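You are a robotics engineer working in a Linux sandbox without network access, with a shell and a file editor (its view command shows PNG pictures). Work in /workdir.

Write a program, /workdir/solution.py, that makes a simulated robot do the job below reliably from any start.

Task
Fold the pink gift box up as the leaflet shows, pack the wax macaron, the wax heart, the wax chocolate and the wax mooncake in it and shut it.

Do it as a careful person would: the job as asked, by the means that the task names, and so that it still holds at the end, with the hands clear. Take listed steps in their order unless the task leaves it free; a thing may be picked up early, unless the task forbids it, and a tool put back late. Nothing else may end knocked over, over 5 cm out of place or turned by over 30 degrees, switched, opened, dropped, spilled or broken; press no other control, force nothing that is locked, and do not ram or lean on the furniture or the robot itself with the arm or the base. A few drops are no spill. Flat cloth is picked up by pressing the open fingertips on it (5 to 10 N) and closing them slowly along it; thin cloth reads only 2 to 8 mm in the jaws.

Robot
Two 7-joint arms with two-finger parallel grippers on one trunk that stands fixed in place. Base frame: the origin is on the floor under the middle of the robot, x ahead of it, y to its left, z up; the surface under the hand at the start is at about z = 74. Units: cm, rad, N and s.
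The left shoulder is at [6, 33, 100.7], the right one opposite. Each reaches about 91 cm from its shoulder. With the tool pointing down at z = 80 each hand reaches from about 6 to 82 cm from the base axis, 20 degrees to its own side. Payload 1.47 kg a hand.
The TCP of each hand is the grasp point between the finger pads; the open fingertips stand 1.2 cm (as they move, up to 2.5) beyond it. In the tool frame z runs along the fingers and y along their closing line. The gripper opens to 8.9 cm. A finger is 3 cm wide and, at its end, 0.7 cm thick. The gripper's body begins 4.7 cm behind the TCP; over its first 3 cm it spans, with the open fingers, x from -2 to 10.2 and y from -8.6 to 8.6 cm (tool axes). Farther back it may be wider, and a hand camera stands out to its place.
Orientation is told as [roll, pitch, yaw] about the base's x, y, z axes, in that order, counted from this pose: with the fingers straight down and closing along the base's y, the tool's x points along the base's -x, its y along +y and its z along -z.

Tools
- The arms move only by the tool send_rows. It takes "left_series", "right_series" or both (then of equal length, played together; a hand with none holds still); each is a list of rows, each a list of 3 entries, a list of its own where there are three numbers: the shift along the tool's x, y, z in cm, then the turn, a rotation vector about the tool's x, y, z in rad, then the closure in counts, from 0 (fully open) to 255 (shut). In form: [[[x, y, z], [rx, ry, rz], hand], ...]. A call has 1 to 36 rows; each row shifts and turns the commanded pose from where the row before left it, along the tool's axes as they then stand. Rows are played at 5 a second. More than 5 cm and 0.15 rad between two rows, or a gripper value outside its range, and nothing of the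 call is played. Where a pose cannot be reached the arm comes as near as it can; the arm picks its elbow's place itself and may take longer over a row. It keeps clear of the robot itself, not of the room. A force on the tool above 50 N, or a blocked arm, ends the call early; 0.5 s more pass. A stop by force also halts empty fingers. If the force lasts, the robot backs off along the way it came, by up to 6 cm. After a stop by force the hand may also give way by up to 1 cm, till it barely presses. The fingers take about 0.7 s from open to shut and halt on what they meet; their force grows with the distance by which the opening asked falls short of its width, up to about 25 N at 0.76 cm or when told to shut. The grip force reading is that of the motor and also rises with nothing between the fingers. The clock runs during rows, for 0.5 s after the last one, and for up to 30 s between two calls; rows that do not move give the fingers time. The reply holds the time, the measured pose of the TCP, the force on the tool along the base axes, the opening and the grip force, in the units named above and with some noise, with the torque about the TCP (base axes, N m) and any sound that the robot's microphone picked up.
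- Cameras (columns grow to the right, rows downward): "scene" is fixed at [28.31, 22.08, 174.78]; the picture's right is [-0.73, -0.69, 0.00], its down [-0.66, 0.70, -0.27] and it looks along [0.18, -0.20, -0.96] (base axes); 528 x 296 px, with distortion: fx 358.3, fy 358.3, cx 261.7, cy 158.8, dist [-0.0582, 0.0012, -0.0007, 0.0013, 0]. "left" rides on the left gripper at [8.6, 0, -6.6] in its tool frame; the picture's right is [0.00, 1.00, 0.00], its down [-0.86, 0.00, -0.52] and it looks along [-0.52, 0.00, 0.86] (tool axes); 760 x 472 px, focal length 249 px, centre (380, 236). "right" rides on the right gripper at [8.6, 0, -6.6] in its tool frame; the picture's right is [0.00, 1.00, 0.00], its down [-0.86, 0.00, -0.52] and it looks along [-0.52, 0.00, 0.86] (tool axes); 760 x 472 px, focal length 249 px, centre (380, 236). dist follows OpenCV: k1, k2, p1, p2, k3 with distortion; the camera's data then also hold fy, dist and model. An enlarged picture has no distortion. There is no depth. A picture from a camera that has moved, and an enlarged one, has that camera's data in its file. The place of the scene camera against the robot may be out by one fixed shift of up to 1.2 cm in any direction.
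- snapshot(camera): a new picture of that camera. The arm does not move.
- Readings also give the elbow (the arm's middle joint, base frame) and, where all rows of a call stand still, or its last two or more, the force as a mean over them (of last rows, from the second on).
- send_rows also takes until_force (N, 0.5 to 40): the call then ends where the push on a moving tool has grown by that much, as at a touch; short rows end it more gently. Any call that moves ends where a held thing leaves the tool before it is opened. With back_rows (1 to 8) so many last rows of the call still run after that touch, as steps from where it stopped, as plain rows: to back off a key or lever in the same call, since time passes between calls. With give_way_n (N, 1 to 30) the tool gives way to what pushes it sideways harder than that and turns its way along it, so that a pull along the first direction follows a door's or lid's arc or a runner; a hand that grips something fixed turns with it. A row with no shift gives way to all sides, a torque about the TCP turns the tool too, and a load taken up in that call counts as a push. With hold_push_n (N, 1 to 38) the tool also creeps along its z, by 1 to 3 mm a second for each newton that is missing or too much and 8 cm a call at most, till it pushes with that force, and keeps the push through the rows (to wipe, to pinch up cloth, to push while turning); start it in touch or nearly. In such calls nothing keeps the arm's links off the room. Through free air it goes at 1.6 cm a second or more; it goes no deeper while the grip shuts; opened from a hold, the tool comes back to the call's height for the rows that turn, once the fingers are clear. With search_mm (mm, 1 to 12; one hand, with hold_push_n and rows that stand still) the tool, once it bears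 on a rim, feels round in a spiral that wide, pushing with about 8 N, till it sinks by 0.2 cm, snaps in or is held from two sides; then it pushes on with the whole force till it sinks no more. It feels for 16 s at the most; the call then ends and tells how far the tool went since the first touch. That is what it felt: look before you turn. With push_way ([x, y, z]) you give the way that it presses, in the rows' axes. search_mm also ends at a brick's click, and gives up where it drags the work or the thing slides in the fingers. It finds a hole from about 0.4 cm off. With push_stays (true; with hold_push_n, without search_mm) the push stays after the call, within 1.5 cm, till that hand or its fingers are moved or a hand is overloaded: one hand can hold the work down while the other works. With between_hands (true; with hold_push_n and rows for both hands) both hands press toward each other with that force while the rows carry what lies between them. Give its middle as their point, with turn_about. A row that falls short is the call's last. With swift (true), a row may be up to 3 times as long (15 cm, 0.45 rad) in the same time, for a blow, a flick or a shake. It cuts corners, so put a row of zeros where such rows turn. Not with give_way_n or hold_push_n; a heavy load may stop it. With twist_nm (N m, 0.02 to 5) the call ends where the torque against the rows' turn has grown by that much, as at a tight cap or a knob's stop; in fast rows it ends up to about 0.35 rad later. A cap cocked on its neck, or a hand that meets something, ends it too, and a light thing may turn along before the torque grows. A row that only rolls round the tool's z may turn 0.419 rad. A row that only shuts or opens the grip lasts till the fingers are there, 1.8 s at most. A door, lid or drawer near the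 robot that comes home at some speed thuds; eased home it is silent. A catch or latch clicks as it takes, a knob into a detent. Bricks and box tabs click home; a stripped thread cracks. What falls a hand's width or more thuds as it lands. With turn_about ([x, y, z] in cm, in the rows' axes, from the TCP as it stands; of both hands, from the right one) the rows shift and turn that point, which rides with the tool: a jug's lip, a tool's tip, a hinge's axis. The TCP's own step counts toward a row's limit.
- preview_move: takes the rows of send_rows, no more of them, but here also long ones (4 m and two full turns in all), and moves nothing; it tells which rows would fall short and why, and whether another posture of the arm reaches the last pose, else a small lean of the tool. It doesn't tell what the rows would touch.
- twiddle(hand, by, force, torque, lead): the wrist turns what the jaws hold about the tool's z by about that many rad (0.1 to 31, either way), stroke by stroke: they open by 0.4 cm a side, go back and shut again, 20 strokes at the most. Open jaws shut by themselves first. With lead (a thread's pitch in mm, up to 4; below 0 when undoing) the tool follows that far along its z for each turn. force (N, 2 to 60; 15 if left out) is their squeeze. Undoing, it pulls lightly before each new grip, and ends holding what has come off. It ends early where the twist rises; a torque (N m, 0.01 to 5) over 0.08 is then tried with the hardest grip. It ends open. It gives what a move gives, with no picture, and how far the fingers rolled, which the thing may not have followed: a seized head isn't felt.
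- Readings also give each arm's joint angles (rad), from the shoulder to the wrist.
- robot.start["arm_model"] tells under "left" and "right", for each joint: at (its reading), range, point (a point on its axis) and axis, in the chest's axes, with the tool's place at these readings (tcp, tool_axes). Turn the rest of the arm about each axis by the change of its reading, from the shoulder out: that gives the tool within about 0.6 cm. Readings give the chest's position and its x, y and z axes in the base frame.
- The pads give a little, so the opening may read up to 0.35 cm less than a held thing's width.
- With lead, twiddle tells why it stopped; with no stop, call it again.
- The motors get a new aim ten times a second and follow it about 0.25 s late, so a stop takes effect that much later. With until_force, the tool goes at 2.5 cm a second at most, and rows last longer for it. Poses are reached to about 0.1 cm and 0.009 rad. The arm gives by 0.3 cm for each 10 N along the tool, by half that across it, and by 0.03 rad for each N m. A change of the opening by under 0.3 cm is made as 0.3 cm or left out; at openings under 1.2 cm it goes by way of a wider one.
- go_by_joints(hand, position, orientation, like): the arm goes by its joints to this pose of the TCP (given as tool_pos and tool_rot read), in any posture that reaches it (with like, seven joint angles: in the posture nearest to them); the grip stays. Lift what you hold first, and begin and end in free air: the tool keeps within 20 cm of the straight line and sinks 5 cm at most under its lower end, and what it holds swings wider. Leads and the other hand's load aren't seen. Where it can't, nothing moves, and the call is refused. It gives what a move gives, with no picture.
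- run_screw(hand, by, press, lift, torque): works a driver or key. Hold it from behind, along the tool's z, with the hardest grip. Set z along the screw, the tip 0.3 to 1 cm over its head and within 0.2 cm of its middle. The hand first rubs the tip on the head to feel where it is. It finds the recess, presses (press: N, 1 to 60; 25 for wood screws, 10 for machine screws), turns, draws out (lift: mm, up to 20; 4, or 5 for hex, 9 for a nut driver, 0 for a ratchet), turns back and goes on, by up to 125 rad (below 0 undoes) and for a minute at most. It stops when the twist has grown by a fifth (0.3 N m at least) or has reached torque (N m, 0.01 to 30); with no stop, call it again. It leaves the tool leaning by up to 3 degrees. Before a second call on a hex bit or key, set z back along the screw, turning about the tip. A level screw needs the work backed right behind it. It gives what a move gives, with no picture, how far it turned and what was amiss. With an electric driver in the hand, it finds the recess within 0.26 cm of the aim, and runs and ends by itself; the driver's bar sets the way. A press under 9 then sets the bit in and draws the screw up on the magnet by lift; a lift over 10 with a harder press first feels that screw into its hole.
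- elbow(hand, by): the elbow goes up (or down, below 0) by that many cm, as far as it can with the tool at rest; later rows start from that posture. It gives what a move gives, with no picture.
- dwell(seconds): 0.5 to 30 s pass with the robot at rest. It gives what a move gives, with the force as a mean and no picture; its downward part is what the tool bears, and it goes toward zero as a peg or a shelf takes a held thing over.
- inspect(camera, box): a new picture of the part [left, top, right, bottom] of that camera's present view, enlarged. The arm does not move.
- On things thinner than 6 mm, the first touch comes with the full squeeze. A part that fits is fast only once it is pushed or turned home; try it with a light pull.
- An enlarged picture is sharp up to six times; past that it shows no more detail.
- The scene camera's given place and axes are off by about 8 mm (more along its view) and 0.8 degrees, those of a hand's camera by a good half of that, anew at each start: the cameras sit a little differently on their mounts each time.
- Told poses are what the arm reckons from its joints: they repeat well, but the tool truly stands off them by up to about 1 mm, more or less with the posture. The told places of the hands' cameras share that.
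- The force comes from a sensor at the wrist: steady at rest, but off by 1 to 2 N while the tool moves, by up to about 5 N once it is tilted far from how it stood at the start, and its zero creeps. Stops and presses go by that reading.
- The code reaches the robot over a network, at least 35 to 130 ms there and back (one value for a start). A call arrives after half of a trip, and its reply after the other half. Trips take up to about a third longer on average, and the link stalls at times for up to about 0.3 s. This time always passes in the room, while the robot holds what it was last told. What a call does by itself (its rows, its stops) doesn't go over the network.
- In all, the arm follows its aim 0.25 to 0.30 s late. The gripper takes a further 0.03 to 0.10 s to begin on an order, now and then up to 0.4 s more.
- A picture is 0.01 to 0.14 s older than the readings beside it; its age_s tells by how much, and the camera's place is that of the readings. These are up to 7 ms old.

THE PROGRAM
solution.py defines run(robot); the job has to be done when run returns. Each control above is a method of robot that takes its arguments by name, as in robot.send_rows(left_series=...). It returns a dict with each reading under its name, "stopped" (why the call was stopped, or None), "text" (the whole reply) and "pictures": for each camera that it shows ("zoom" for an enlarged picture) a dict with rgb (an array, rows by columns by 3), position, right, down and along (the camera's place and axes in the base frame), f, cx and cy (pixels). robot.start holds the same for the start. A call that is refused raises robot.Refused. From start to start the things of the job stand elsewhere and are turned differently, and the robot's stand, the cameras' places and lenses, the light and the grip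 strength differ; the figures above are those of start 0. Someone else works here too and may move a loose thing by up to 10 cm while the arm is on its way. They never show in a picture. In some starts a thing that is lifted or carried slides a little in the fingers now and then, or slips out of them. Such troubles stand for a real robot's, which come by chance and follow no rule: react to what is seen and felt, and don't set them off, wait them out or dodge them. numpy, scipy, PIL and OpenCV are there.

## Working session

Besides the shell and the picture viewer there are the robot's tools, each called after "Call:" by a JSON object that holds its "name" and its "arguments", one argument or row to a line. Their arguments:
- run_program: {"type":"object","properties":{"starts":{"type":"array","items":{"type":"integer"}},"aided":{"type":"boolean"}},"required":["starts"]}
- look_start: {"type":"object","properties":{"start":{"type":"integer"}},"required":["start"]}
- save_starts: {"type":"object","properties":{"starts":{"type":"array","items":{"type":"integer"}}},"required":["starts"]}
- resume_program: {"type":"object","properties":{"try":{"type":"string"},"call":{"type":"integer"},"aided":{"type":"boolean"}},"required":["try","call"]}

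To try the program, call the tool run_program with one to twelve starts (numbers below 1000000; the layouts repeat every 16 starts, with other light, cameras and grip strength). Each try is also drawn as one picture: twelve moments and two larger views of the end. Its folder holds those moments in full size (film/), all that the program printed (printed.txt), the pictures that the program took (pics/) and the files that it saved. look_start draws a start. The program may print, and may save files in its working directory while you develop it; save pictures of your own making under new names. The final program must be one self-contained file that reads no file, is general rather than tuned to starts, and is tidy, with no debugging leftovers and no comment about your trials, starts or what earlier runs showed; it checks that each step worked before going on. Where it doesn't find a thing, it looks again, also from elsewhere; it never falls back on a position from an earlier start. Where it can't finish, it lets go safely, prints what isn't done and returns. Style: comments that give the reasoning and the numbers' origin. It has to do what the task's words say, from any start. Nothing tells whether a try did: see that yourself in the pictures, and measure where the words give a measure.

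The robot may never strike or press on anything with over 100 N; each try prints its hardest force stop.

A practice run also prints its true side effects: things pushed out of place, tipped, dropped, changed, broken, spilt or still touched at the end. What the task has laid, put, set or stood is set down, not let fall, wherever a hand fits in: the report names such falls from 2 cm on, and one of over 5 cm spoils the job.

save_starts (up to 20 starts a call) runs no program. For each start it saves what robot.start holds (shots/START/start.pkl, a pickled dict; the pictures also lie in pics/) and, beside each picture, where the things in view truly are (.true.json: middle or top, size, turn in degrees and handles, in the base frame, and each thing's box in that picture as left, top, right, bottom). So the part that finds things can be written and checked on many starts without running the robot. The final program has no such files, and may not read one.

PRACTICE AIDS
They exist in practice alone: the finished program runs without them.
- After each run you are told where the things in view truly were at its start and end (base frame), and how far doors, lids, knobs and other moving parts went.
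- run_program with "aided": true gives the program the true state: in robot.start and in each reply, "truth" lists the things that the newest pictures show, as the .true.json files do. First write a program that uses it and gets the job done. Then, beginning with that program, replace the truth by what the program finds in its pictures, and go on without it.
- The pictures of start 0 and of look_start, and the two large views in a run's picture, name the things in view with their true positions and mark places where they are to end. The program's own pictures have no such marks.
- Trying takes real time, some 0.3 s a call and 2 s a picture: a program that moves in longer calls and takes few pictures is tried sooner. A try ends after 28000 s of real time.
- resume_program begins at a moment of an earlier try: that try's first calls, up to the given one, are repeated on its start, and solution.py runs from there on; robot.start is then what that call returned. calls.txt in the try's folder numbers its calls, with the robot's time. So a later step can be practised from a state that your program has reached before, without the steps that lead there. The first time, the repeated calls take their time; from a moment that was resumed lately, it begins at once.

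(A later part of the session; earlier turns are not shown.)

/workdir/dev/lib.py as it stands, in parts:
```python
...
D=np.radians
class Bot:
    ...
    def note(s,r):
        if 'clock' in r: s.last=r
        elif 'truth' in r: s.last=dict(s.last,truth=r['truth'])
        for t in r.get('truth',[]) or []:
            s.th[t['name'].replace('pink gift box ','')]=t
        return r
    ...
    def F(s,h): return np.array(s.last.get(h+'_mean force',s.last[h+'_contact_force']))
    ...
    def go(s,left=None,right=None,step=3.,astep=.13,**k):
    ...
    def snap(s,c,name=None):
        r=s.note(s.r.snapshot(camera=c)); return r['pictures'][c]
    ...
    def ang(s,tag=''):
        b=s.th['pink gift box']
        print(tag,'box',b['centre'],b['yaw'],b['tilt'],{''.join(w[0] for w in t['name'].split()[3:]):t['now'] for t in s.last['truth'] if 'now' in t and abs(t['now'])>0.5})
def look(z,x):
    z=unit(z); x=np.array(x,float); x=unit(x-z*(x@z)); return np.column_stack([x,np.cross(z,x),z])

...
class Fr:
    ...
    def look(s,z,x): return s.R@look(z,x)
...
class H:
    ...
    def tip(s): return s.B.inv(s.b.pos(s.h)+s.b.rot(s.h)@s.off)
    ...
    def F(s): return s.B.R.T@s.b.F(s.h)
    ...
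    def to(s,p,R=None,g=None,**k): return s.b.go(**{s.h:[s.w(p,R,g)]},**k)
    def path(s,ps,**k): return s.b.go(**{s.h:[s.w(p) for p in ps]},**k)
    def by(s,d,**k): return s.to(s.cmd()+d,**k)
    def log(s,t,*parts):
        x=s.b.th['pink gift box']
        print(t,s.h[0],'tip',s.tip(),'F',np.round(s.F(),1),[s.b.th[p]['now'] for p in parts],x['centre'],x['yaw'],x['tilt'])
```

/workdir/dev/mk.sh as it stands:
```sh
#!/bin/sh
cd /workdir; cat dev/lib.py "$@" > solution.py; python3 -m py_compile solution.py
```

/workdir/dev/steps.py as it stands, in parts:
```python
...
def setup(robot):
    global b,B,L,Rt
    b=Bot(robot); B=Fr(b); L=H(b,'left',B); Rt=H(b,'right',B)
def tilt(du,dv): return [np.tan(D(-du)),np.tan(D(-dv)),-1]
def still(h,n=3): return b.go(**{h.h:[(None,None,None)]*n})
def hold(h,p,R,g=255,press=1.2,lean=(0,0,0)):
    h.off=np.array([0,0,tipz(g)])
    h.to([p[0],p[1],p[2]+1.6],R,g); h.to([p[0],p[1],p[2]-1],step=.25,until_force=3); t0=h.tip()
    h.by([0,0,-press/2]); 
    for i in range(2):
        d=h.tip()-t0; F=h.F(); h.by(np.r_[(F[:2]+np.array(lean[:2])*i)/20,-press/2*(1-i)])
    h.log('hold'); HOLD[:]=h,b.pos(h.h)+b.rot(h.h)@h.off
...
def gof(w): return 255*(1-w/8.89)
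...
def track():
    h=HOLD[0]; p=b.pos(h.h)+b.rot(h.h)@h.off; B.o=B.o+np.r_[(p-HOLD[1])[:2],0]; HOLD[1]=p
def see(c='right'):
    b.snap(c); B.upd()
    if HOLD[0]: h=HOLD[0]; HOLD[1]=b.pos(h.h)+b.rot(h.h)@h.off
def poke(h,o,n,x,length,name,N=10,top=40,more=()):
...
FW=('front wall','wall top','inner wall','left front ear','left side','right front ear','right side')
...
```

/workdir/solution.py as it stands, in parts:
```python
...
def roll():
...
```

Call:
{"name": "resume_program", "arguments": {
  "try": "030_start2",
  "call": 177,
  "aided": true
}}

```text
start 2: the program ran to its end; ended at 266 s after 15 calls; force stops 0; side effects: sweet box is still touched; picture: runs/031_start2/film.png
truly, at the start (base frame, cm): pink gift box middle [48.9, -6.1, 74.1], turned 177.0 degrees; wax macaron middle [53.3, 21.7, 75.0], turned -23.0 degrees; pink gift box inside top [48.9, -6.3, 74.3], turned 177.0 degrees; wax heart middle [69.8, 13.6, 74.9], turned -86.0 degrees; wax chocolate middle [51.3, -37.0, 74.8], turned 177.0 degrees; wax mooncake middle [69.6, -29.9, 74.9], turned -21.0 degrees; core pin middle [47.0, 30.5, 77.3], turned -90.0 degrees; pink gift box inner wall middle [49.5, 6.3, 74.1], turned to 0.0 degrees (shut 90.0, open 0.0); pink gift box right lid wing middle [39.5, -21.1, 74.1], turned to 0.0 degrees (shut 90.0, open 0.0); pink gift box wall top middle [49.4, 4.1, 74.1], turned to -0.0 degrees (shut 90.0, open 0.0); pink gift box right front ear middle [39.7, 2.4, 74.1], turned to -0.0 degrees (shut 90.0, open 0.0); pink gift box lid middle [48.1, -21.3, 74.1], turned to -0.0 degrees (shut 90.0, open 0.0); pink gift box front wall middle [49.3, 1.8, 74.1], turned to -0.0 degrees (shut 90.0, open 0.0); core pin middle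 [47.0, 34.5, 77.3], turned -90.0 degrees; pink gift box lid flap middle [47.7, -28.2, 74.1], turned to 0.0 degrees (shut 90.0, open 0.0); pink gift box right back ear middle [38.9, -13.4, 74.1], turned to 0.0 degrees (shut 90.0, open 0.0)
truly, at the end (base frame, cm): pink gift box middle [52.6, -4.6, 74.1], turned -180.0 degrees; wax macaron middle [53.3, 21.7, 75.0], turned -23.0 degrees; pink gift box inside top [52.6, -4.7, 74.3], turned -180.0 degrees; wax heart middle [69.8, 13.6, 74.9], turned -86.0 degrees; wax chocolate middle [51.3, -37.0, 74.8], turned 177.0 degrees; wax mooncake middle [69.6, -29.9, 74.9], turned -21.0 degrees; pink gift box inner wall middle [52.6, 2.0, 78.7], turned to 69.2 degrees (shut 90.0, open 0.0); pink gift box back wall middle [52.6, -12.4, 74.1], turned to 0.3 degrees (shut 90.0, open 0.0); pink gift box wall top middle [52.6, 3.8, 77.6], turned to 33.6 degrees (shut 90.0, open 0.0); pink gift box left back ear middle [58.2, -10.5, 76.2], turned to 80.6 degrees (shut 90.0, open 0.0); pink gift box right back ear middle [47.0, -10.5, 76.2], turned to 79.1 degrees (shut 90.0, open 0.0); pink gift box front wall middle [52.6, 2.6, 75.7], turned to 52.4 degrees (shut 90.0, open 0.0); pink gift box left front ear middle [58.0, 1.3, 76.3], turned to 83.6 degrees (shut 90.0, open 0.0); pink gift box right front ear middle [47.2, 1.2, 76.2], turned to 84.4 degrees (shut 90.0, open 0.0); pink gift box left side middle [60.4, -4.5, 76.1], turned to 85.7 degrees (shut 90.0, open 0.0); pink gift box right side middle [44.8, -4.6, 76.1], turned to 86.8 degrees (shut 90.0, open 0.0)
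truly, parts that move: pink gift box inner wall turns from 90 (shut) to 0 (open) degrees: 0 at the start, -1 to 122 on the way, 69.2 at the end; pink gift box right lid wing turns from 90 (shut) to 0 (open) degrees: 0 at the start, 0 to 0.1 on the way, 0.1 at the end; pink gift box wall top turns from 90 (shut) to 0 (open) degrees: -0 at the start, -1.4 to 61.5 on the way, 33.6 at the end; pink gift box right front ear turns from 90 (shut) to 0 (open) degrees: -0 at the start, -0 to 106.6 on the way, 84.4 at the end; pink gift box lid turns from 90 (shut) to 0 (open) degrees: -0 at the start, -0.2 to -0 on the way, -0.2 at the end; pink gift box front wall turns from 90 (shut) to 0 (open) degrees: -0 at the start, -0.1 to 92.6 on the way, 52.4 at the end; pink gift box lid flap turns from 90 (shut) to 0 (open) degrees: 0 at the start, 0 to 0 on the way, 0 at the end; pink gift box right back ear turns from 90 (shut) to 0 (open) degrees: 0 at the start, 0 to 79.2 on the way, 79.1 at the end
s w1.52 19.6 l tip [-0.05 -5.24  1.99] F [1.2 0.8 8.5] [89.7, 46.0, 118.0, 89.5, 85.6, 89.5, 85.6] [52.5, -4.5, 74.1] -180.0 0
shut w0.91 19.4 l tip [-0.04 -5.48  1.7 ] F [ 0.8 -0.7  6.8] [90.7, 56.7, 122.0, 90.0, 86.7, 90.0, 86.7] [52.6, -4.5, 74.1] -180.0 0
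0 w0.91 19.8 l tip [-0.04 -5.48  1.68] F [ 2.2 -3.1 10.4] [90.7, 58.3, 120.9, 89.9, 86.8, 89.9, 86.8] [52.6, -4.5, 74.1] -180.0 0
1 w0.91 19.6 l tip [-0.05 -5.48  1.68] F [ 5.2 -5.  16.2] [90.7, 58.9, 120.3, 90.0, 86.9, 90.0, 86.9] [52.6, -4.5, 74.1] -180.0 0
2 w0.91 19.9 l tip [-0.05 -5.47  1.67] F [ 7.1 -5.3 21.3] [90.7, 59.4, 119.8, 90.0, 87.0, 90.0, 87.0] [52.6, -4.5, 74.1] -180.0 0
3 w0.91 20.5 l tip [-0.05 -5.47  1.66] F [ 9.6 -6.9 26.7] [90.6, 59.9, 119.4, 90.0, 87.0, 90.0, 87.0] [52.6, -4.5, 74.1] -180.0 0
4 w0.91 20.2 l tip [-0.14 -5.48  1.48] F [ 9.7 -7.4 28.7] [90.6, 60.3, 119.1, 90.0, 87.1, 90.0, 87.1] [52.6, -4.5, 74.1] -180.0 0
5 w0.91 20.4 l tip [-0.21 -5.48  1.25] F [ 8.7 -7.5 29.4] [90.6, 60.6, 118.8, 90.0, 87.1, 90.0, 87.1] [52.6, -4.5, 74.1] -180.0 0
6 w0.91 20.6 l tip [-0.28 -5.48  1.01] F [ 7.5 -7.3 29.7] [90.6, 60.9, 118.5, 90.0, 87.2, 90.0, 87.2] [52.6, -4.6, 74.1] -180.0 0
7 w0.91 20.0 l tip [-0.34 -5.47  0.76] F [ 7.4 -7.9 29.9] [90.6, 61.2, 118.2, 89.9, 87.2, 89.9, 87.2] [52.6, -4.6, 74.1] -180.0 0
up w0.91 19.8 l tip [-0.35 -5.48  0.73] F [ 2.3 -5.  20.5] [90.5, 61.5, 118.0, 89.9, 87.3, 89.9, 87.3] [52.6, -4.6, 74.1] 180.0 0
open w5.40 0.2 l tip [-0.42 -5.45  0.73] F [-0.3 -0.7  0.3] [55.0, 33.6, 69.3, 84.3, 86.0, 85.1, 87.1] [52.6, -4.6, 74.1] -180.0 0
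up w5.40 0.0 l tip [-0.02 -5.53  5.57] F [-0.1 -0.3  0.2] [52.4, 33.6, 69.2, 83.6, 85.7, 84.4, 86.8] [52.6, -4.6, 74.1] -180.0 0
```

```bash
cd /workdir; cat > dev/e10.py <<'E'
def run(robot):
    setup(robot); h=L; see('left'); h.off=np.array([0,0,2.43])
    lg=lambda t:h.log('%s w%.2f %.1f RF %s'%(t,b.last['left_width'],b.last['left_finger_force'],Rt.F()),*FW)
    b.g['left']=gof(.9)
    Rt.by([0,0,1]); Rt.to([2,2,7]); lg('s')
    R=B.look(tilt(38,10),[0,1,0])
    Rt.to([9,0,9],R); Rt.to([6,-5.4,6.5]); b.snap('right')
    Rt.to([6,-5.4,4],step=.25,until_force=3); Rt.log('touch'); lg('t')
    for i in range(3):
        Rt.by([0,0,-.25]); lg(i)
    b.go(left=[(None,None,gof(.5))]*3); lg('shut')
    for i in range(6):
        Rt.by([0,0,-.25]); lg(i)
        if Rt.F()[2]>30: break
    b.snap('left'); Rt.log('r')
    b.go(left=[(None,None,gof(1.3))]*3); lg('open')
    b.go(left=[(None,None,gof(.5))]*3); lg('shut')
    Rt.by([0,0,4]);lg('up')
    b.go(left=[(None,None,100)]*3); lg('open')
    h.by([0,0,6]);lg('up')
    b.snap('left')
E
dev/mk.sh dev/steps.py dev/e10.py
```

```text
(no output)
```

Call:
{"name": "resume_program", "arguments": {
  "try": "030_start2",
  "call": 177,
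  "aided": true
}}

```text
start 2: the program ran to its end; ended at 275 s after 22 calls; force stops 0; side effects: none; picture: runs/032_start2/film.png
truly, at the start (base frame, cm): pink gift box middle [48.9, -6.1, 74.1], turned 177.0 degrees; wax macaron middle [53.3, 21.7, 75.0], turned -23.0 degrees; pink gift box inside top [48.9, -6.3, 74.3], turned 177.0 degrees; wax heart middle [69.8, 13.6, 74.9], turned -86.0 degrees; wax chocolate middle [51.3, -37.0, 74.8], turned 177.0 degrees; wax mooncake middle [69.6, -29.9, 74.9], turned -21.0 degrees; core pin middle [47.0, 30.5, 77.3], turned -90.0 degrees; pink gift box inner wall middle [49.5, 6.3, 74.1], turned to 0.0 degrees (shut 90.0, open 0.0); pink gift box right lid wing middle [39.5, -21.1, 74.1], turned to 0.0 degrees (shut 90.0, open 0.0); pink gift box wall top middle [49.4, 4.1, 74.1], turned to -0.0 degrees (shut 90.0, open 0.0); pink gift box right front ear middle [39.7, 2.4, 74.1], turned to -0.0 degrees (shut 90.0, open 0.0); pink gift box lid middle [48.1, -21.3, 74.1], turned to -0.0 degrees (shut 90.0, open 0.0); pink gift box front wall middle [49.3, 1.8, 74.1], turned to -0.0 degrees (shut 90.0, open 0.0); core pin middle [47.0, 34.5, 77.3], turned -90.0 degrees; pink gift box lid flap middle [47.7, -28.2, 74.1], turned to 0.0 degrees (shut 90.0, open 0.0); pink gift box right back ear middle [38.9, -13.4, 74.1], turned to 0.0 degrees (shut 90.0, open 0.0)
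truly, at the end (base frame, cm): pink gift box middle [52.7, -4.7, 74.1], turned 180.0 degrees; wax macaron middle [53.3, 21.7, 75.0], turned -23.0 degrees; pink gift box inside top [52.7, -4.8, 74.3], turned 180.0 degrees; wax heart middle [69.8, 13.6, 74.9], turned -86.0 degrees; wax chocolate middle [51.3, -37.0, 74.8], turned 177.0 degrees; wax mooncake middle [69.6, -29.9, 74.9], turned -21.0 degrees; pink gift box inner wall middle [52.7, 1.8, 78.5], turned to 70.3 degrees (shut 90.0, open 0.0); pink gift box wall top middle [52.7, 3.6, 77.6], turned to 39.5 degrees (shut 90.0, open 0.0); pink gift box right front ear middle [47.4, 1.1, 76.2], turned to 84.9 degrees (shut 90.0, open 0.0); pink gift box front wall middle [52.7, 2.4, 75.7], turned to 52.4 degrees (shut 90.0, open 0.0); pink gift box right side middle [44.9, -4.6, 76.1], turned to 87.3 degrees (shut 90.0, open 0.0); pink gift box left front ear middle [58.1, 1.1, 76.2], turned to 84.0 degrees (shut 90.0, open 0.0); pink gift box left side middle [60.4, -4.7, 76.1], turned to 86.2 degrees (shut 90.0, open 0.0); pink gift box right back ear middle [47.1, -10.6, 76.2], turned to 79.0 degrees (shut 90.0, open 0.0); pink gift box left back ear middle [58.2, -10.6, 76.2], turned to 80.5 degrees (shut 90.0, open 0.0); pink gift box back wall middle [52.6, -12.5, 74.2], turned to 0.0 degrees (shut 90.0, open 0.0)
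truly, parts that move: pink gift box inner wall turns from 90 (shut) to 0 (open) degrees: 0 at the start, 0 to 121.6 on the way, 70.3 at the end; pink gift box right lid wing turns from 90 (shut) to 0 (open) degrees: 0 at the start, 0 to 0 on the way, 0 at the end; pink gift box wall top turns from 90 (shut) to 0 (open) degrees: -0 at the start, -0 to 73.1 on the way, 39.5 at the end; pink gift box right front ear turns from 90 (shut) to 0 (open) degrees: -0 at the start, -0 to 90 on the way, 84.9 at the end; pink gift box lid turns from 90 (shut) to 0 (open) degrees: -0 at the start, -0 to -0 on the way, -0 at the end; pink gift box front wall turns from 90 (shut) to 0 (open) degrees: -0 at the start, -0 to 90.7 on the way, 52.4 at the end; pink gift box lid flap turns from 90 (shut) to 0 (open) degrees: 0 at the start, 0 to 0 on the way, 0 at the end; pink gift box right back ear turns from 90 (shut) to 0 (open) degrees: 0 at the start, 0 to 79.1 on the way, 79 at the end
s w1.03 7.7 RF [ 0.2 -0.1 -0.3] l tip [-0.04 -5.41  1.73] F [ 0.3 -0.9  5.8] [90.6, 54.7, 121.0, 89.9, 86.7, 89.9, 86.7] [52.5, -4.5, 74.1] -180.0 0
touch r tip [ 6.47 -5.38  4.78] F [0.2 0.3 2.1] [] [52.5, -4.6, 74.2] -180.0 0
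t w0.91 19.7 RF [0.2 0.3 2.1] l tip [-0.02 -5.48  1.65] F [-1.  -0.   0.2] [90.7, 59.0, 120.2, 90.0, 87.1, 90.0, 87.1] [52.5, -4.6, 74.2] -180.0 0
0 w0.91 20.2 RF [0.6 0.4 4.6] l tip [-0.02 -5.49  1.65] F [ 0.2 -0.4  0.5] [90.7, 59.1, 120.1, 90.0, 87.2, 90.0, 87.2] [52.5, -4.5, 74.2] 180.0 0
1 w0.91 20.4 RF [1.6 0.9 9.2] l tip [-0.03 -5.49  1.64] F [ 0.1 -0.3  0.1] [90.7, 59.3, 119.9, 90.0, 87.2, 90.0, 87.2] [52.5, -4.5, 74.2] 180.0 0
2 w0.91 20.0 RF [ 2.7  1.7 13. ] l tip [-0.04 -5.49  1.64] F [-0.3 -0.6  0. ] [90.6, 59.6, 119.7, 90.0, 87.3, 90.0, 87.3] [52.5, -4.5, 74.2] 180.0 0
shut w0.91 19.9 RF [ 2.55  1.63 13.  ] l tip [-0.05 -5.5   1.64] F [-0.5 -0.7  0.1] [90.6, 59.8, 119.6, 90.0, 87.3, 90.0, 87.3] [52.6, -4.5, 74.2] 180.0 0
0 w0.91 20.1 RF [ 4.1  1.2 17.2] l tip [-0.05 -5.51  1.64] F [-1.6 -0.3  0. ] [90.6, 59.8, 119.5, 90.0, 87.3, 90.0, 87.3] [52.6, -4.5, 74.2] 180.0 0
1 w0.91 19.7 RF [ 5.7  2.4 23.7] l tip [-0.06 -5.52  1.67] F [-2.  -0.7  0.1] [90.6, 60.1, 119.2, 90.0, 87.3, 90.0, 87.3] [52.6, -4.5, 74.2] 180.0 1
2 w0.91 19.8 RF [ 7.3  3.4 27.7] l tip [-0.07 -5.53  1.67] F [-2.5 -1.   0. ] [90.6, 60.4, 119.0, 90.0, 87.3, 90.0, 87.3] [52.6, -4.5, 74.2] 180.0 1
3 w0.91 20.7 RF [ 8.1  4.4 31.6] l tip [-0.09 -5.55  1.67] F [-2.8 -1.3  0.1] [90.6, 60.7, 118.7, 90.0, 87.4, 90.0, 87.4] [52.6, -4.5, 74.2] 180.0 1
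r r tip [ 6.4  -5.53  4.57] F [ 8.1  4.4 31.6] [] [52.6, -4.5, 74.2] 180.0 1
open w1.33 0.0 RF [ 7.34  4.03 30.35] l tip [-0.03 -5.46  1.77] F [-0.6 -0.5 -1.1] [89.4, 71.2, 104.8, 89.5, 88.1, 89.5, 87.8] [52.6, -4.5, 74.2] 180.0 0
shut w0.95 16.2 RF [ 7.12  4.19 29.9 ] l tip [-0.06 -5.56  1.77] F [-0.2 -0.8  0. ] [90.0, 73.1, 107.2, 89.6, 88.0, 89.6, 88.0] [52.6, -4.5, 74.2] 180.0 1
up w0.91 16.1 RF [-0.6  0.2 -0.2] l tip [-0.07 -5.43  1.76] F [ 0.2 -0.1  1.1] [90.1, 72.8, 107.5, 89.6, 88.0, 89.6, 88.0] [52.6, -4.6, 74.1] 180.0 0
open w5.40 0.0 RF [-0.3  -0.01 -0.18] l tip [-0.08 -5.5   1.71] F [-0.1 -0.5  0.5] [54.2, 39.5, 70.4, 84.4, 86.3, 85.2, 87.4] [52.7, -4.6, 74.1] 180.0 0
up w5.40 0.0 RF [-0.4  0.3 -0.2] l tip [-0.08 -5.45  7.68] F [ 0.1 -0.2  0.1] [52.4, 39.5, 70.3, 84.0, 86.2, 84.9, 87.3] [52.7, -4.7, 74.1] 180.0 0
```

```bash
cd /workdir; tail -n 23 runs/032_start2/calls.txt | tr '\n' ';'; cat > dev/e10.py <<'E'
def run(robot):
    setup(robot); h=L; see('left'); h.off=np.array([0,0,2.43])
    lg=lambda t:h.log('%s w%.2f %.1f RF %s %.2f'%(t,b.last['left_width'],b.last['left_finger_force'],Rt.F(),Rt.tip()[2]),*FW)
    b.g['left']=gof(1.8); still(h)
    Rt.by([0,0,1]); Rt.to([2,2,7]); lg('s')
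    R=B.look(tilt(38,10),[0,1,0])
    Rt.to([9,0,9],R); Rt.to([6,-5.4,6.5])
    Rt.to([6,-5.4,4],step=.25,until_force=3); Rt.log('touch'); lg('t')
    for i in range(4):
        Rt.by([0,0,-.3]); lg(i)
    for w in (1.3,1.7,1.15,1.6,1.05):
        b.go(left=[(None,None,gof(w))]*3); lg(w)
    for i in range(3):
        Rt.by([0,0,-.25]); lg(i)
        if Rt.F()[2]>30: break
    b.snap('left')
    Rt.by([0,0,4]);lg('up')
    b.go(left=[(None,None,100)]*3); lg('open')
    h.by([0,0,6]);lg('up')
    b.snap('left')
E
dev/mk.sh dev/steps.py dev/e10.py
```

```text
177 253.8 s send_rows;178 253.9 s snapshot;179 255.2 s send_rows;180 256.1 s send_rows;181 258.3 s send_rows;182 259.4 s send_rows;183 259.5 s snapshot;184 260.9 s send_rows;185 261.7 s send_rows;186 262.4 s send_rows;187 263.2 s send_rows;188 265.1 s send_rows;189 265.8 s send_rows;190 266.6 s send_rows;191 267.4 s send_rows;192 268.1 s send_rows;193 268.1 s snapshot;194 269.5 s send_rows;195 270.9 s send_rows;196 272.0 s send_rows;197 273.5 s send_rows;198 274.5 s send_rows;199 274.5 s snapshot;
```

Call:
{"name": "resume_program", "arguments": {
  "try": "030_start2",
  "call": 177,
  "aided": true
}}

```text
start 2: the program ran to its end; ended at 282 s after 24 calls; force stops 0; side effects: none; picture: runs/033_start2/film.png
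truly, at the start (base frame, cm): pink gift box middle [48.9, -6.1, 74.1], turned 177.0 degrees; wax macaron middle [53.3, 21.7, 75.0], turned -23.0 degrees; pink gift box inside top [48.9, -6.3, 74.3], turned 177.0 degrees; wax heart middle [69.8, 13.6, 74.9], turned -86.0 degrees; wax chocolate middle [51.3, -37.0, 74.8], turned 177.0 degrees; wax mooncake middle [69.6, -29.9, 74.9], turned -21.0 degrees; core pin middle [47.0, 30.5, 77.3], turned -90.0 degrees; pink gift box inner wall middle [49.5, 6.3, 74.1], turned to 0.0 degrees (shut 90.0, open 0.0); pink gift box right lid wing middle [39.5, -21.1, 74.1], turned to 0.0 degrees (shut 90.0, open 0.0); pink gift box wall top middle [49.4, 4.1, 74.1], turned to -0.0 degrees (shut 90.0, open 0.0); pink gift box right front ear middle [39.7, 2.4, 74.1], turned to -0.0 degrees (shut 90.0, open 0.0); pink gift box lid middle [48.1, -21.3, 74.1], turned to -0.0 degrees (shut 90.0, open 0.0); pink gift box front wall middle [49.3, 1.8, 74.1], turned to -0.0 degrees (shut 90.0, open 0.0); core pin middle [47.0, 34.5, 77.3], turned -90.0 degrees; pink gift box lid flap middle [47.7, -28.2, 74.1], turned to 0.0 degrees (shut 90.0, open 0.0); pink gift box right back ear middle [38.9, -13.4, 74.1], turned to 0.0 degrees (shut 90.0, open 0.0)
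truly, at the end (base frame, cm): pink gift box middle [52.6, -4.3, 74.1], turned 180.0 degrees; wax macaron middle [53.3, 21.7, 75.0], turned -23.0 degrees; pink gift box inside top [52.6, -4.5, 74.3], turned 180.0 degrees; wax heart middle [69.8, 13.6, 74.9], turned -86.0 degrees; wax chocolate middle [51.3, -37.0, 74.8], turned 177.0 degrees; wax mooncake middle [69.6, -29.9, 74.9], turned -21.0 degrees; pink gift box wall top middle [52.6, 1.3, 78.2], turned to 74.2 degrees (shut 90.0, open 0.0); pink gift box right front ear middle [47.3, 1.3, 76.2], turned to 89.5 degrees (shut 90.0, open 0.0); pink gift box inner wall middle [52.6, 0.9, 76.3], turned to 104.4 degrees (shut 90.0, open 0.0); pink gift box front wall middle [52.6, 1.6, 76.1], turned to 89.5 degrees (shut 90.0, open 0.0); pink gift box right side middle [44.9, -4.3, 76.1], turned to 88.2 degrees (shut 90.0, open 0.0); pink gift box left front ear middle [57.9, 1.2, 76.2], turned to 89.5 degrees (shut 90.0, open 0.0); pink gift box left side middle [60.3, -4.4, 76.1], turned to 88.2 degrees (shut 90.0, open 0.0); pink gift box right back ear middle [47.1, -10.3, 76.1], turned to 79.1 degrees (shut 90.0, open 0.0); pink gift box left back ear middle [58.1, -10.3, 76.1], turned to 80.5 degrees (shut 90.0, open 0.0); pink gift box back wall middle [52.6, -12.2, 74.2], turned to 0.1 degrees (shut 90.0, open 0.0)
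truly, parts that move: pink gift box inner wall turns from 90 (shut) to 0 (open) degrees: 0 at the start, 0 to 118 on the way, 104.4 at the end; pink gift box right lid wing turns from 90 (shut) to 0 (open) degrees: 0 at the start, 0 to 0 on the way, 0 at the end; pink gift box wall top turns from 90 (shut) to 0 (open) degrees: -0 at the start, -0 to 77.3 on the way, 74.2 at the end; pink gift box right front ear turns from 90 (shut) to 0 (open) degrees: -0 at the start, -0 to 89.6 on the way, 89.5 at the end; pink gift box lid turns from 90 (shut) to 0 (open) degrees: -0 at the start, -0 to -0 on the way, -0 at the end; pink gift box front wall turns from 90 (shut) to 0 (open) degrees: -0 at the start, -0 to 90.1 on the way, 89.5 at the end; pink gift box lid flap turns from 90 (shut) to 0 (open) degrees: 0 at the start, 0 to 0 on the way, 0 at the end; pink gift box right back ear turns from 90 (shut) to 0 (open) degrees: 0 at the start, 0 to 79.1 on the way, 79.1 at the end
[89.0, 43.2, 113.4, 89.4, 86.5, 89.4, 86.5] [52.5, -4.3, 74.1] -180.0 0
0 w1.75 3.8 RF [0.3 0.7 5.1] 4.81 l tip [-0.06 -5.36  2.01] F [ 0.1 -1.1  2.3] [89.3, 42.5, 116.3, 89.5, 86.5, 89.5, 86.6] [52.5, -4.3, 74.2] 180.0 0
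1 w1.71 3.8 RF [ 0.6  1.3 11.2] 4.72 l tip [-0.06 -5.37  1.99] F [-0.2 -1.1  2.4] [89.3, 43.3, 116.1, 89.5, 86.5, 89.5, 86.6] [52.5, -4.3, 74.2] 180.0 0
2 w1.75 3.2 RF [ 4.   2.7 16.8] 4.67 l tip [-0.06 -5.4   1.98] F [-0.9 -1.7  1.8] [89.2, 46.0, 114.0, 89.4, 86.5, 89.4, 86.6] [52.5, -4.3, 74.2] 180.0 1
3 w1.75 3.3 RF [ 3.3  3.3 20. ] 4.62 l tip [-0.07 -5.41  1.97] F [-1.4 -2.4  1.4] [88.9, 50.8, 109.9, 89.4, 86.6, 89.4, 86.6] [52.5, -4.3, 74.2] 180.0 1
1.3 w1.41 3.5 RF [ 3.14  4.2  19.14] 4.52 l tip [-0.05 -5.53  1.97] F [-0.8 -4.3  2.7] [89.0, 65.9, 103.6, 89.4, 87.2, 89.4, 87.2] [52.5, -4.4, 74.2] 179.0 0
1.7 w1.79 0.7 RF [ 1.8   1.91 16.29] 4.49 l tip [-0.03 -5.55  2.  ] F [-0.3 -0.1  0.6] [88.1, 70.1, 92.5, 89.3, 87.3, 89.3, 87.3] [52.5, -4.3, 74.3] 179.0 2
   >> stopped in row 3 (left hand): the held thing left the tool; the commanded pose is now the measured one
1.15 w1.22 4.5 RF [ 1.5   2.65 15.63] 4.56 l tip [-0.15 -5.76  2.05] F [ 0.9 -1.3  1. ] [89.3, 70.5, 103.6, 89.5, 87.7, 89.5, 87.7] [52.6, -4.2, 74.1] 180.0 0
1.6 w1.71 1.4 RF [-0.05 -0.04  4.35] 4.65 l tip [-0.15 -5.57  2.1 ] F [-0.1 -0.4  0.9] [88.0, 66.6, 95.2, 89.3, 87.6, 89.3, 87.7] [52.6, -4.2, 74.2] 180.0 0
1.05 w0.95 3.9 RF [0.29 1.19 4.53] 4.57 l tip [-0.17 -5.76  1.99] F [-0.1 -1.6  0.8] [90.1, 67.2, 112.1, 89.6, 87.6, 89.6, 87.7] [52.6, -4.3, 74.2] 179.0 0
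0 w0.99 4.3 RF [1.6 2.5 8.6] 4.54 l tip [-0.18 -5.74  1.99] F [-0.8 -2.7  0.3] [90.0, 67.3, 111.9, 89.6, 87.6, 89.6, 87.7] [52.6, -4.3, 74.2] 179.0 0
1 w0.95 3.9 RF [ 3.4  3.1 12.8] 4.51 l tip [-0.19 -5.75  1.98] F [-1.2 -2.7  0.4] [90.0, 68.8, 111.0, 89.5, 87.7, 89.5, 87.7] [52.6, -4.3, 74.2] 179.0 0
2 w0.99 4.6 RF [ 4.1  3.7 15.7] 4.38 l tip [-0.2  -5.75  1.98] F [-1.2 -2.8  0.3] [89.6, 77.1, 103.3, 89.5, 88.2, 89.5, 88.2] [52.6, -4.3, 74.2] 179.0 0
up w0.95 4.2 RF [-0.3  0.1 -0.3] 7.67 l tip [-0.16 -5.62  2.05] F [-0.1 -0.   0.2] [89.6, 76.4, 103.9, 89.5, 88.2, 89.5, 88.3] [52.6, -4.4, 74.2] 180.0 0
open w5.40 0.1 RF [-0.21 -0.04 -0.21] 7.65 l tip [-0.12 -5.72  2.06] F [-0.2 -0.2  0.2] [89.5, 74.2, 104.4, 89.5, 88.2, 89.5, 88.2] [52.6, -4.3, 74.1] 180.0 0
up w5.40 0.1 RF [-0.4 -0.  -0.1] 7.65 l tip [-0.14 -5.65  8.  ] F [-0.1 -0.2  0.3] [89.5, 74.2, 104.4, 89.5, 88.2, 89.5, 88.2] [52.6, -4.3, 74.1] 180.0 0
```

```bash
cd /workdir; tail -n 3 runs/033_start2/calls.txt | tr '\n' ';'; grep -i -c "click\|sound" runs/033_start2/printed.txt; cat > dev/e10.py <<'E'
def run(robot):
    setup(robot); h=L; see('left'); h.off=np.array([0,0,2.43])
    lg=lambda t:h.log(t,*FW)
    Rt.to([8,14,14])
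    h.to([0,-5.3,6.5],B.look(tilt(0,0),[-1,0,0]),255); still(h)
    h.to([0,-5.3,4],step=.25,until_force=3); lg('touch')
    for i in range(10):
        r=h.by([0,0,-.25]); lg(i)
        if h.F()[2]>36: break
    print(r['text'])
    h.by([0,0,4]);lg('up')
    b.snap('left')
    b.note(b.r.dwell(seconds=20)); lg('later')
E
dev/mk.sh dev/steps.py dev/e10.py
```

```text
199 280.3 s send_rows;200 281.4 s send_rows;201 281.5 s snapshot;0
```

Call:
{"name": "resume_program", "arguments": {
  "try": "033_start2",
  "call": 201,
  "aided": true
}}

```text
start 2: the program ran to its end; ended at 318 s after 18 calls; force stops 0; side effects: none; picture: runs/034_start2/film.png
truly, at the start (base frame, cm): pink gift box middle [48.9, -6.1, 74.1], turned 177.0 degrees; wax macaron middle [53.3, 21.7, 75.0], turned -23.0 degrees; pink gift box inside top [48.9, -6.3, 74.3], turned 177.0 degrees; wax heart middle [69.8, 13.6, 74.9], turned -86.0 degrees; wax chocolate middle [51.3, -37.0, 74.8], turned 177.0 degrees; wax mooncake middle [69.6, -29.9, 74.9], turned -21.0 degrees; core pin middle [47.0, 30.5, 77.3], turned -90.0 degrees; pink gift box inner wall middle [49.5, 6.3, 74.1], turned to 0.0 degrees (shut 90.0, open 0.0); pink gift box right lid wing middle [39.5, -21.1, 74.1], turned to 0.0 degrees (shut 90.0, open 0.0); pink gift box wall top middle [49.4, 4.1, 74.1], turned to -0.0 degrees (shut 90.0, open 0.0); pink gift box right front ear middle [39.7, 2.4, 74.1], turned to -0.0 degrees (shut 90.0, open 0.0); pink gift box lid middle [48.1, -21.3, 74.1], turned to -0.0 degrees (shut 90.0, open 0.0); pink gift box front wall middle [49.3, 1.8, 74.1], turned to -0.0 degrees (shut 90.0, open 0.0); core pin middle [47.0, 34.5, 77.3], turned -90.0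 degrees; pink gift box lid flap middle [47.7, -28.2, 74.1], turned to 0.0 degrees (shut 90.0, open 0.0); pink gift box right back ear middle [38.9, -13.4, 74.1], turned to 0.0 degrees (shut 90.0, open 0.0)
truly, at the end (base frame, cm): pink gift box middle [52.6, -4.3, 74.2], turned -180.0 degrees; wax macaron middle [53.3, 21.7, 75.0], turned -23.0 degrees; pink gift box inside top [52.6, -4.4, 74.3], turned -180.0 degrees; wax heart middle [69.8, 13.6, 74.9], turned -86.0 degrees; wax chocolate middle [51.3, -37.0, 74.8], turned 177.0 degrees; wax mooncake middle [69.6, -29.9, 74.9], turned -21.0 degrees; pink gift box wall top middle [52.6, 1.3, 78.1], turned to 87.4 degrees (shut 90.0, open 0.0); pink gift box inner wall middle [52.6, 1.0, 76.2], turned to 91.5 degrees (shut 90.0, open 0.0); pink gift box front wall middle [52.6, 1.7, 76.1], turned to 89.2 degrees (shut 90.0, open 0.0); pink gift box left front ear middle [57.9, 1.3, 76.1], turned to 89.5 degrees (shut 90.0, open 0.0); pink gift box left side middle [60.3, -4.3, 76.1], turned to 88.9 degrees (shut 90.0, open 0.0); pink gift box right side middle [44.9, -4.3, 76.1], turned to 88.9 degrees (shut 90.0, open 0.0); pink gift box left back ear middle [58.1, -10.2, 76.2], turned to 80.5 degrees (shut 90.0, open 0.0); pink gift box right back ear middle [47.1, -10.3, 76.1], turned to 79.0 degrees (shut 90.0, open 0.0); pink gift box back wall middle [52.6, -12.2, 74.2], turned to -0.2 degrees (shut 90.0, open 0.0); pink gift box right lid wing middle [44.0, -19.8, 74.2], turned to 0.1 degrees (shut 90.0, open 0.0)
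truly, parts that move: pink gift box inner wall turns from 90 (shut) to 0 (open) degrees: 0 at the start, 0 to 118 on the way, 91.5 at the end; pink gift box right lid wing turns from 90 (shut) to 0 (open) degrees: 0 at the start, 0 to 0.1 on the way, 0.1 at the end; pink gift box wall top turns from 90 (shut) to 0 (open) degrees: -0 at the start, -0 to 88.2 on the way, 87.4 at the end; pink gift box right front ear turns from 90 (shut) to 0 (open) degrees: -0 at the start, -0 to 90.2 on the way, 89.5 at the end; pink gift box lid turns from 90 (shut) to 0 (open) degrees: -0 at the start, -0 to -0 on the way, -0 at the end; pink gift box front wall turns from 90 (shut) to 0 (open) degrees: -0 at the start, -0 to 90.8 on the way, 89.2 at the end; pink gift box lid flap turns from 90 (shut) to 0 (open) degrees: 0 at the start, 0 to 0 on the way, 0 at the end; pink gift box right back ear turns from 90 (shut) to 0 (open) degrees: 0 at the start, 0 to 79.1 on the way, 79 at the end
touch l tip [-0.04 -5.34  4.36] F [-0.5 -0.6  0.8] [89.5, 74.2, 104.3, 89.5, 88.2, 89.5, 88.2] [52.6, -4.3, 74.1] 180.0 0
0 l tip [-0.07 -5.31  4.34] F [ 0.7 -0.9  3.6] [89.5, 74.2, 104.4, 89.5, 88.2, 89.5, 88.2] [52.6, -4.3, 74.1] 180.0 0
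1 l tip [-0.1  -5.24  4.33] F [ 2.1 -1.9  6.9] [89.7, 74.3, 104.3, 89.5, 88.2, 89.5, 88.2] [52.7, -4.4, 74.1] 180.0 0
2 l tip [-0.07 -5.17  4.28] F [ 2.3 -1.8 10.6] [90.4, 76.3, 102.4, 89.8, 88.2, 89.8, 88.2] [52.7, -4.4, 74.1] 180.0 0
   >> heard: click, click
3 l tip [-0.17 -5.09  4.25] F [ 3.9 -2.4 14.2] [90.7, 79.2, 99.6, 90.0, 88.4, 90.0, 88.4] [52.8, -4.4, 74.1] 180.0 0
4 l tip [-0.17 -5.09  4.24] F [ 5.5 -3.3 17.7] [90.7, 79.2, 99.6, 90.1, 88.4, 90.1, 88.4] [52.8, -4.4, 74.1] 180.0 0
5 l tip [-0.21 -5.07  4.24] F [ 7.6 -4.7 22.9] [90.8, 79.2, 99.6, 90.2, 88.4, 90.2, 88.4] [52.8, -4.4, 74.1] 180.0 0
6 l tip [-0.36 -4.97  4.2 ] F [ 4.1 -2.4 23.8] [90.7, 79.5, 99.3, 90.1, 88.4, 90.1, 88.4] [52.9, -4.5, 74.1] 180.0 0
7 l tip [-0.37 -4.96  4.19] F [ 6.8 -3.8 28.9] [90.7, 80.4, 98.4, 90.1, 88.5, 90.1, 88.5] [52.9, -4.5, 74.1] 180.0 0
8 l tip [-0.37 -4.95  4.16] F [ 8.1 -4.8 32.1] [90.8, 83.1, 95.8, 90.1, 88.6, 90.1, 88.6] [53.0, -4.5, 74.1] 180.0 0
9 l tip [-0.4  -4.93  4.13] F [ 9.7 -5.8 35.3] [90.8, 88.2, 92.4, 90.1, 88.8, 90.1, 88.8] [53.0, -4.5, 74.1] 180.0 0
clock: 296.1
left_tool_pos: [52.99, 0.66, 80.56]
left_tool_rot: [0.012, 0.004, 3.141]
left_contact_force: [-9.7, 5.8, 35.3]
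left_wrist_torque: [0.12, 0.46, -0.01]
left_width: 0.0
left_finger_force: 22.0
left_joint angles: [0.885, 0.552, -0.323, 1.808, 0.243, 0.812, 0.44]
left_elbow: [19.71, 18.91, 123.01]
right_tool_pos: [43.01, -18.55, 89.88]
right_tool_rot: [-0.667, -0.105, 1.655]
right_contact_force: [0.5, 0.0, -0.2]
right_wrist_torque: [0.01, 0.03, 0.0]
right_width: 0.0
right_finger_force: 20.1
right_joint angles: [1.403, -0.26, -0.616, 2.717, 1.6, -0.475, 0.522]
right_elbow: [8.4, -36.91, 130.1]
left joints allow a turn about the tool's z of: [4.189, -2.967]
chest position: [-0.07, -0.02, 100.69]
chest axes: [[1.0, 0.0, 0.0008], [0.0, 1.0, -0.0001], [-0.0008, 0.0001, 1.0]]
up l tip [-0.01 -5.28  5.87] F [-0.3 -0.4  0.3] [89.2, 87.4, 91.5, 89.5, 88.9, 89.5, 88.9] [52.6, -4.3, 74.2] -180.0 0
later l tip [-0.   -5.3   5.86] F [-0.4 -0.4  0.1] [89.2, 87.4, 91.5, 89.5, 88.9, 89.5, 88.9] [52.6, -4.3, 74.2] -180.0 0
```

```bash
cd /workdir
sed -n '/^def poke/,/^def side/p' runs/027_start2/solution.py; head -20 runs/027_start2/printed.txt; tail -n 2 runs/034_start2/calls.txt
```

```text
def poke(h,o,n,x,length,name,N=10,top=58,more=()):
    o=np.array([o[0],o[1],0.]); n=np.array([n[0],n[1],0.])
    R=B.look(tilt(*5*n[:2]),x); finger(h,R,n,128)
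    P=lambda r,a,dz=0.: o+n*(r*np.cos(D(a)))+Z*(r*np.sin(D(a))+dz)
    h.to(P(length+.6,0,2.5),R,128); F0=h.F(); h.to(P(length+.6,0,-.2),step=.5)
    h.to(P(length-.6,0,-.2),step=.25); ready=False; best=0
    for i in range(30):
        track(); F=h.F()-F0; t=h.tip()-o; a=np.arctan2(t@Z,t@n); er=n*np.cos(a)+Z*np.sin(a); et=Z*np.cos(a)-n*np.sin(a)
        if ready and F@er<1.5: print('slipped'); break
        best=np.degrees(a)
        if best>top: break
        miss=N*(1 if best<25 or length>5 else .8)-F@er
        if ready: step=min(.5,length*(.07 if best<20 else .11))
        else:
            step=.05*np.clip(F[2]-2,-2,4); ready=miss<1.5 and F[2]<4
        h.by(et*step-er*np.clip(miss/15,-.2,.35))
    h.log('%d n%d %.1f %s'%(best,i,F@er,B.o[:2]),name,*more)
    h.path([P(length+.1,best*.8,.1),P(length+.6,best*.6,.1),P(length+.7,best*.45,2)],step=.7); track(); h.log('free %s'%B.o[:2],name,*more)
    h.off=np.array([0,0,2.43]); Q=lambda r,a,dz=0.: P(r,a,dz)+n*.55
    h.to(Q(length+.7,best*.45,2),B.look(tilt(0,0),x),255); h.to(Q(length+.5,0,.15))
    h.path([Q(length*np.cos(D(.35*best))+.25,0,.15),Q(length,60,-.8)],step=.5); h.log('60',name,*more)
    return Q
def fold_flat(h,o,n,x,length,name,last=168,N=10):
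    P=poke(h,o,n,x,length,name,N); track()
    h.path([P(length,a,-.8) for a in range(66,91,6)]+[P(length-.7,a,.15+.15*abs(np.cos(D(a)))) for a in np.linspace(100,last,4)]); h.log('over',name)
    return P
def side(s,wait=15):
slid r tip [-0.42 -0.56  7.81] F [-0.   0.1 -0.2] [] [52.6, -4.6, 74.1] 179.0 0
hold l tip [-0.12 -0.93  1.14] F [-0.6  0.5 19. ] [] [52.7, -4.7, 74.1] 179.0 0
60 n13 7.3 [52.45 -4.73] r tip [-9.51  1.22  3.28] F [-7.2  1.2  4.6] [57.5] [52.4, -4.7, 74.1] 178.0 0
free [52.45 -4.74] r tip [-11.7    1.06   4.09] F [0.2 0.  0. ] [25.5] [52.4, -4.7, 74.1] 178.0 0
60 r tip [-10.38   1.09   2.85] F [-5.2 -0.3  2.4] [55.7] [52.4, -4.7, 74.1] 178.0 0
over r tip [-5.88  1.05  2.67] F [-2.1  0.2  2.1] [133.1] [52.4, -4.7, 74.1] 177.0 0
142 r tip [-5.75  1.03  2.54] F [-3.8 -0.2  3.8] [135.6, -1.9, -1.9] [52.4, -4.7, 74.1] 177.0 0
149 r tip [-5.63  1.01  2.44] F [-4.   0.   6.3] [138.0, -6.1, -6.1] [52.4, -4.7, 74.1] 177.0 0
156 r tip [-5.51  1.03  2.31] F [-2.4  0.6  9.5] [140.7, -12.2, -12.2] [52.4, -4.7, 74.1] 177.0 0
rest r tip [-10.38   1.01   6.93] F [-0.1 -0.  -0.3] [85.2, -10.7, -10.7] [52.4, -4.7, 74.1] 177.0 0
over r tip [-4.64  3.06  0.65] F [0.7 0.4 0.1] [152.0, 80.5] [52.4, -4.7, 74.1] 177.0 0
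rest r tip [-5.91  9.46  6.97] F [-0.1  0.3  0. ] [80.7, 78.0] [52.4, -4.7, 74.1] 177.0 0
63 n15 6.8 [52.89 -4.6 ] r tip [9.33 1.2  3.4 ] F [6.4 2.  4.5] [61.0] [52.9, -4.6, 74.1] 179.0 0
free [52.89 -4.6 ] r tip [11.77  1.04  4.25] F [-0.1  0.1 -0.1] [27.4] [52.9, -4.6, 74.1] 179.0 0
60 r tip [10.37  0.96  2.58] F [ 3.   0.  -1.8] [70.1] [52.9, -4.6, 74.1] 179.0 0
over r tip [6.05 0.9  2.65] F [3.2 0.1 0.9] [131.5] [52.9, -4.6, 74.1] 179.0 0
142 r tip [5.84 0.91 2.48] F [4.3 0.1 2.6] [135.5, -1.8, -1.8] [52.9, -4.6, 74.1] 179.0 0
149 r tip [5.68 0.91 2.29] F [6.9 0.3 5.9] [138.9, -7.7, -7.7] [52.9, -4.6, 74.1] 179.0 0
156 r tip [5.5  0.89 2.06] F [8.7 2.8 9.8] [143.0, -17.3, -17.3] [52.9, -4.6, 74.1] 179.0 0
rest r tip [10.54  1.01  7.13] F [-0.2  0.3 -0.2] [87.3, -13.4, -13.4] [52.9, -4.6, 74.1] 179.0 0
218 297.2 s snapshot
219 317.8 s dwell
```

```bash
cd /workdir; cat >> dev/steps.py <<'E'
def fold_short(h,o,n,x,length,name,last=168,N=10,lean=0,wait=15):
    P=poke(h,o,n,x,length,name,N,top=45); n=np.array([n[0],n[1],0.]); Q=lambda r,a,dz=0.: P(r,a,dz)+n*.55
    h.path([P(length,a,-.9)-n*.25 for a in (40,50,60,70,80,90,100)]); h.log('pad',name)
    h.path([P(length,70,-.9),P(length+.3,45,-.7),P(length+.6,35,-.3),P(length+.6,35,2)],step=.8); track(); h.log('free',name)
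    h.off=np.array([0,0,2.43]); h.to(Q(length+.6,35,2),B.look(tilt(*lean*n[:2]),x),255); h.to(Q(length+.6,35,-1.2))
    h.path([Q(length,a,-.7) for a in range(45,91,9)]+[P(length-.7,a,.15+.15*abs(np.cos(D(a))))+n*.55*np.sin(D(a)) for a in np.linspace(100,last,6)]); h.log('over',name)
    b.note(b.r.dwell(seconds=wait)); h.log('held',name)
    h.path([P(length-.7,a,.3)+n*.6 for a in np.linspace(last,70,7)]+[P(length+1,55),P(length+1,55,4)]); h.log('rest',name)
def wings(last=168):
    Rh=B.look(tilt(0,-28),[0,-1,0]); Rr=B.look(tilt(0,0),[0,1,0])
    Rt.to([-10,22,14],Rr,255); L.to([0,8,12],B.look(tilt(0,0),[-1,0,0])); L.to([0,13.5,8],Rh,255)
    hold(L,[0,14,1.1],Rh,press=1.3)
    for s in(-1,1):
        Rt.to([s*12,19,9]); see()
        fold_short(Rt,[s*7.25,16.5],[s,0],[0,1,0],3.12,('left' if s<0 else 'right')+' lid wing',last=last)
        Rt.to([s*9,22,9])
def flap(last=168):
    Rt.to([0,27,9],B.look(tilt(0,0),[1,0,0])); see()
    fold_short(Rt,[0,20.65],[0,1],[1,0,0],3.15,'lid flap',last=last,N=11,lean=28)
    b.snap('right'); b.ang()
E
cat > dev/e11.py <<'E'
def run(robot):
    setup(robot); see('left'); L.by([0,0,6]); wings(160); flap(165)
E
dev/mk.sh dev/steps.py dev/e11.py
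```

```text
(no output)
```

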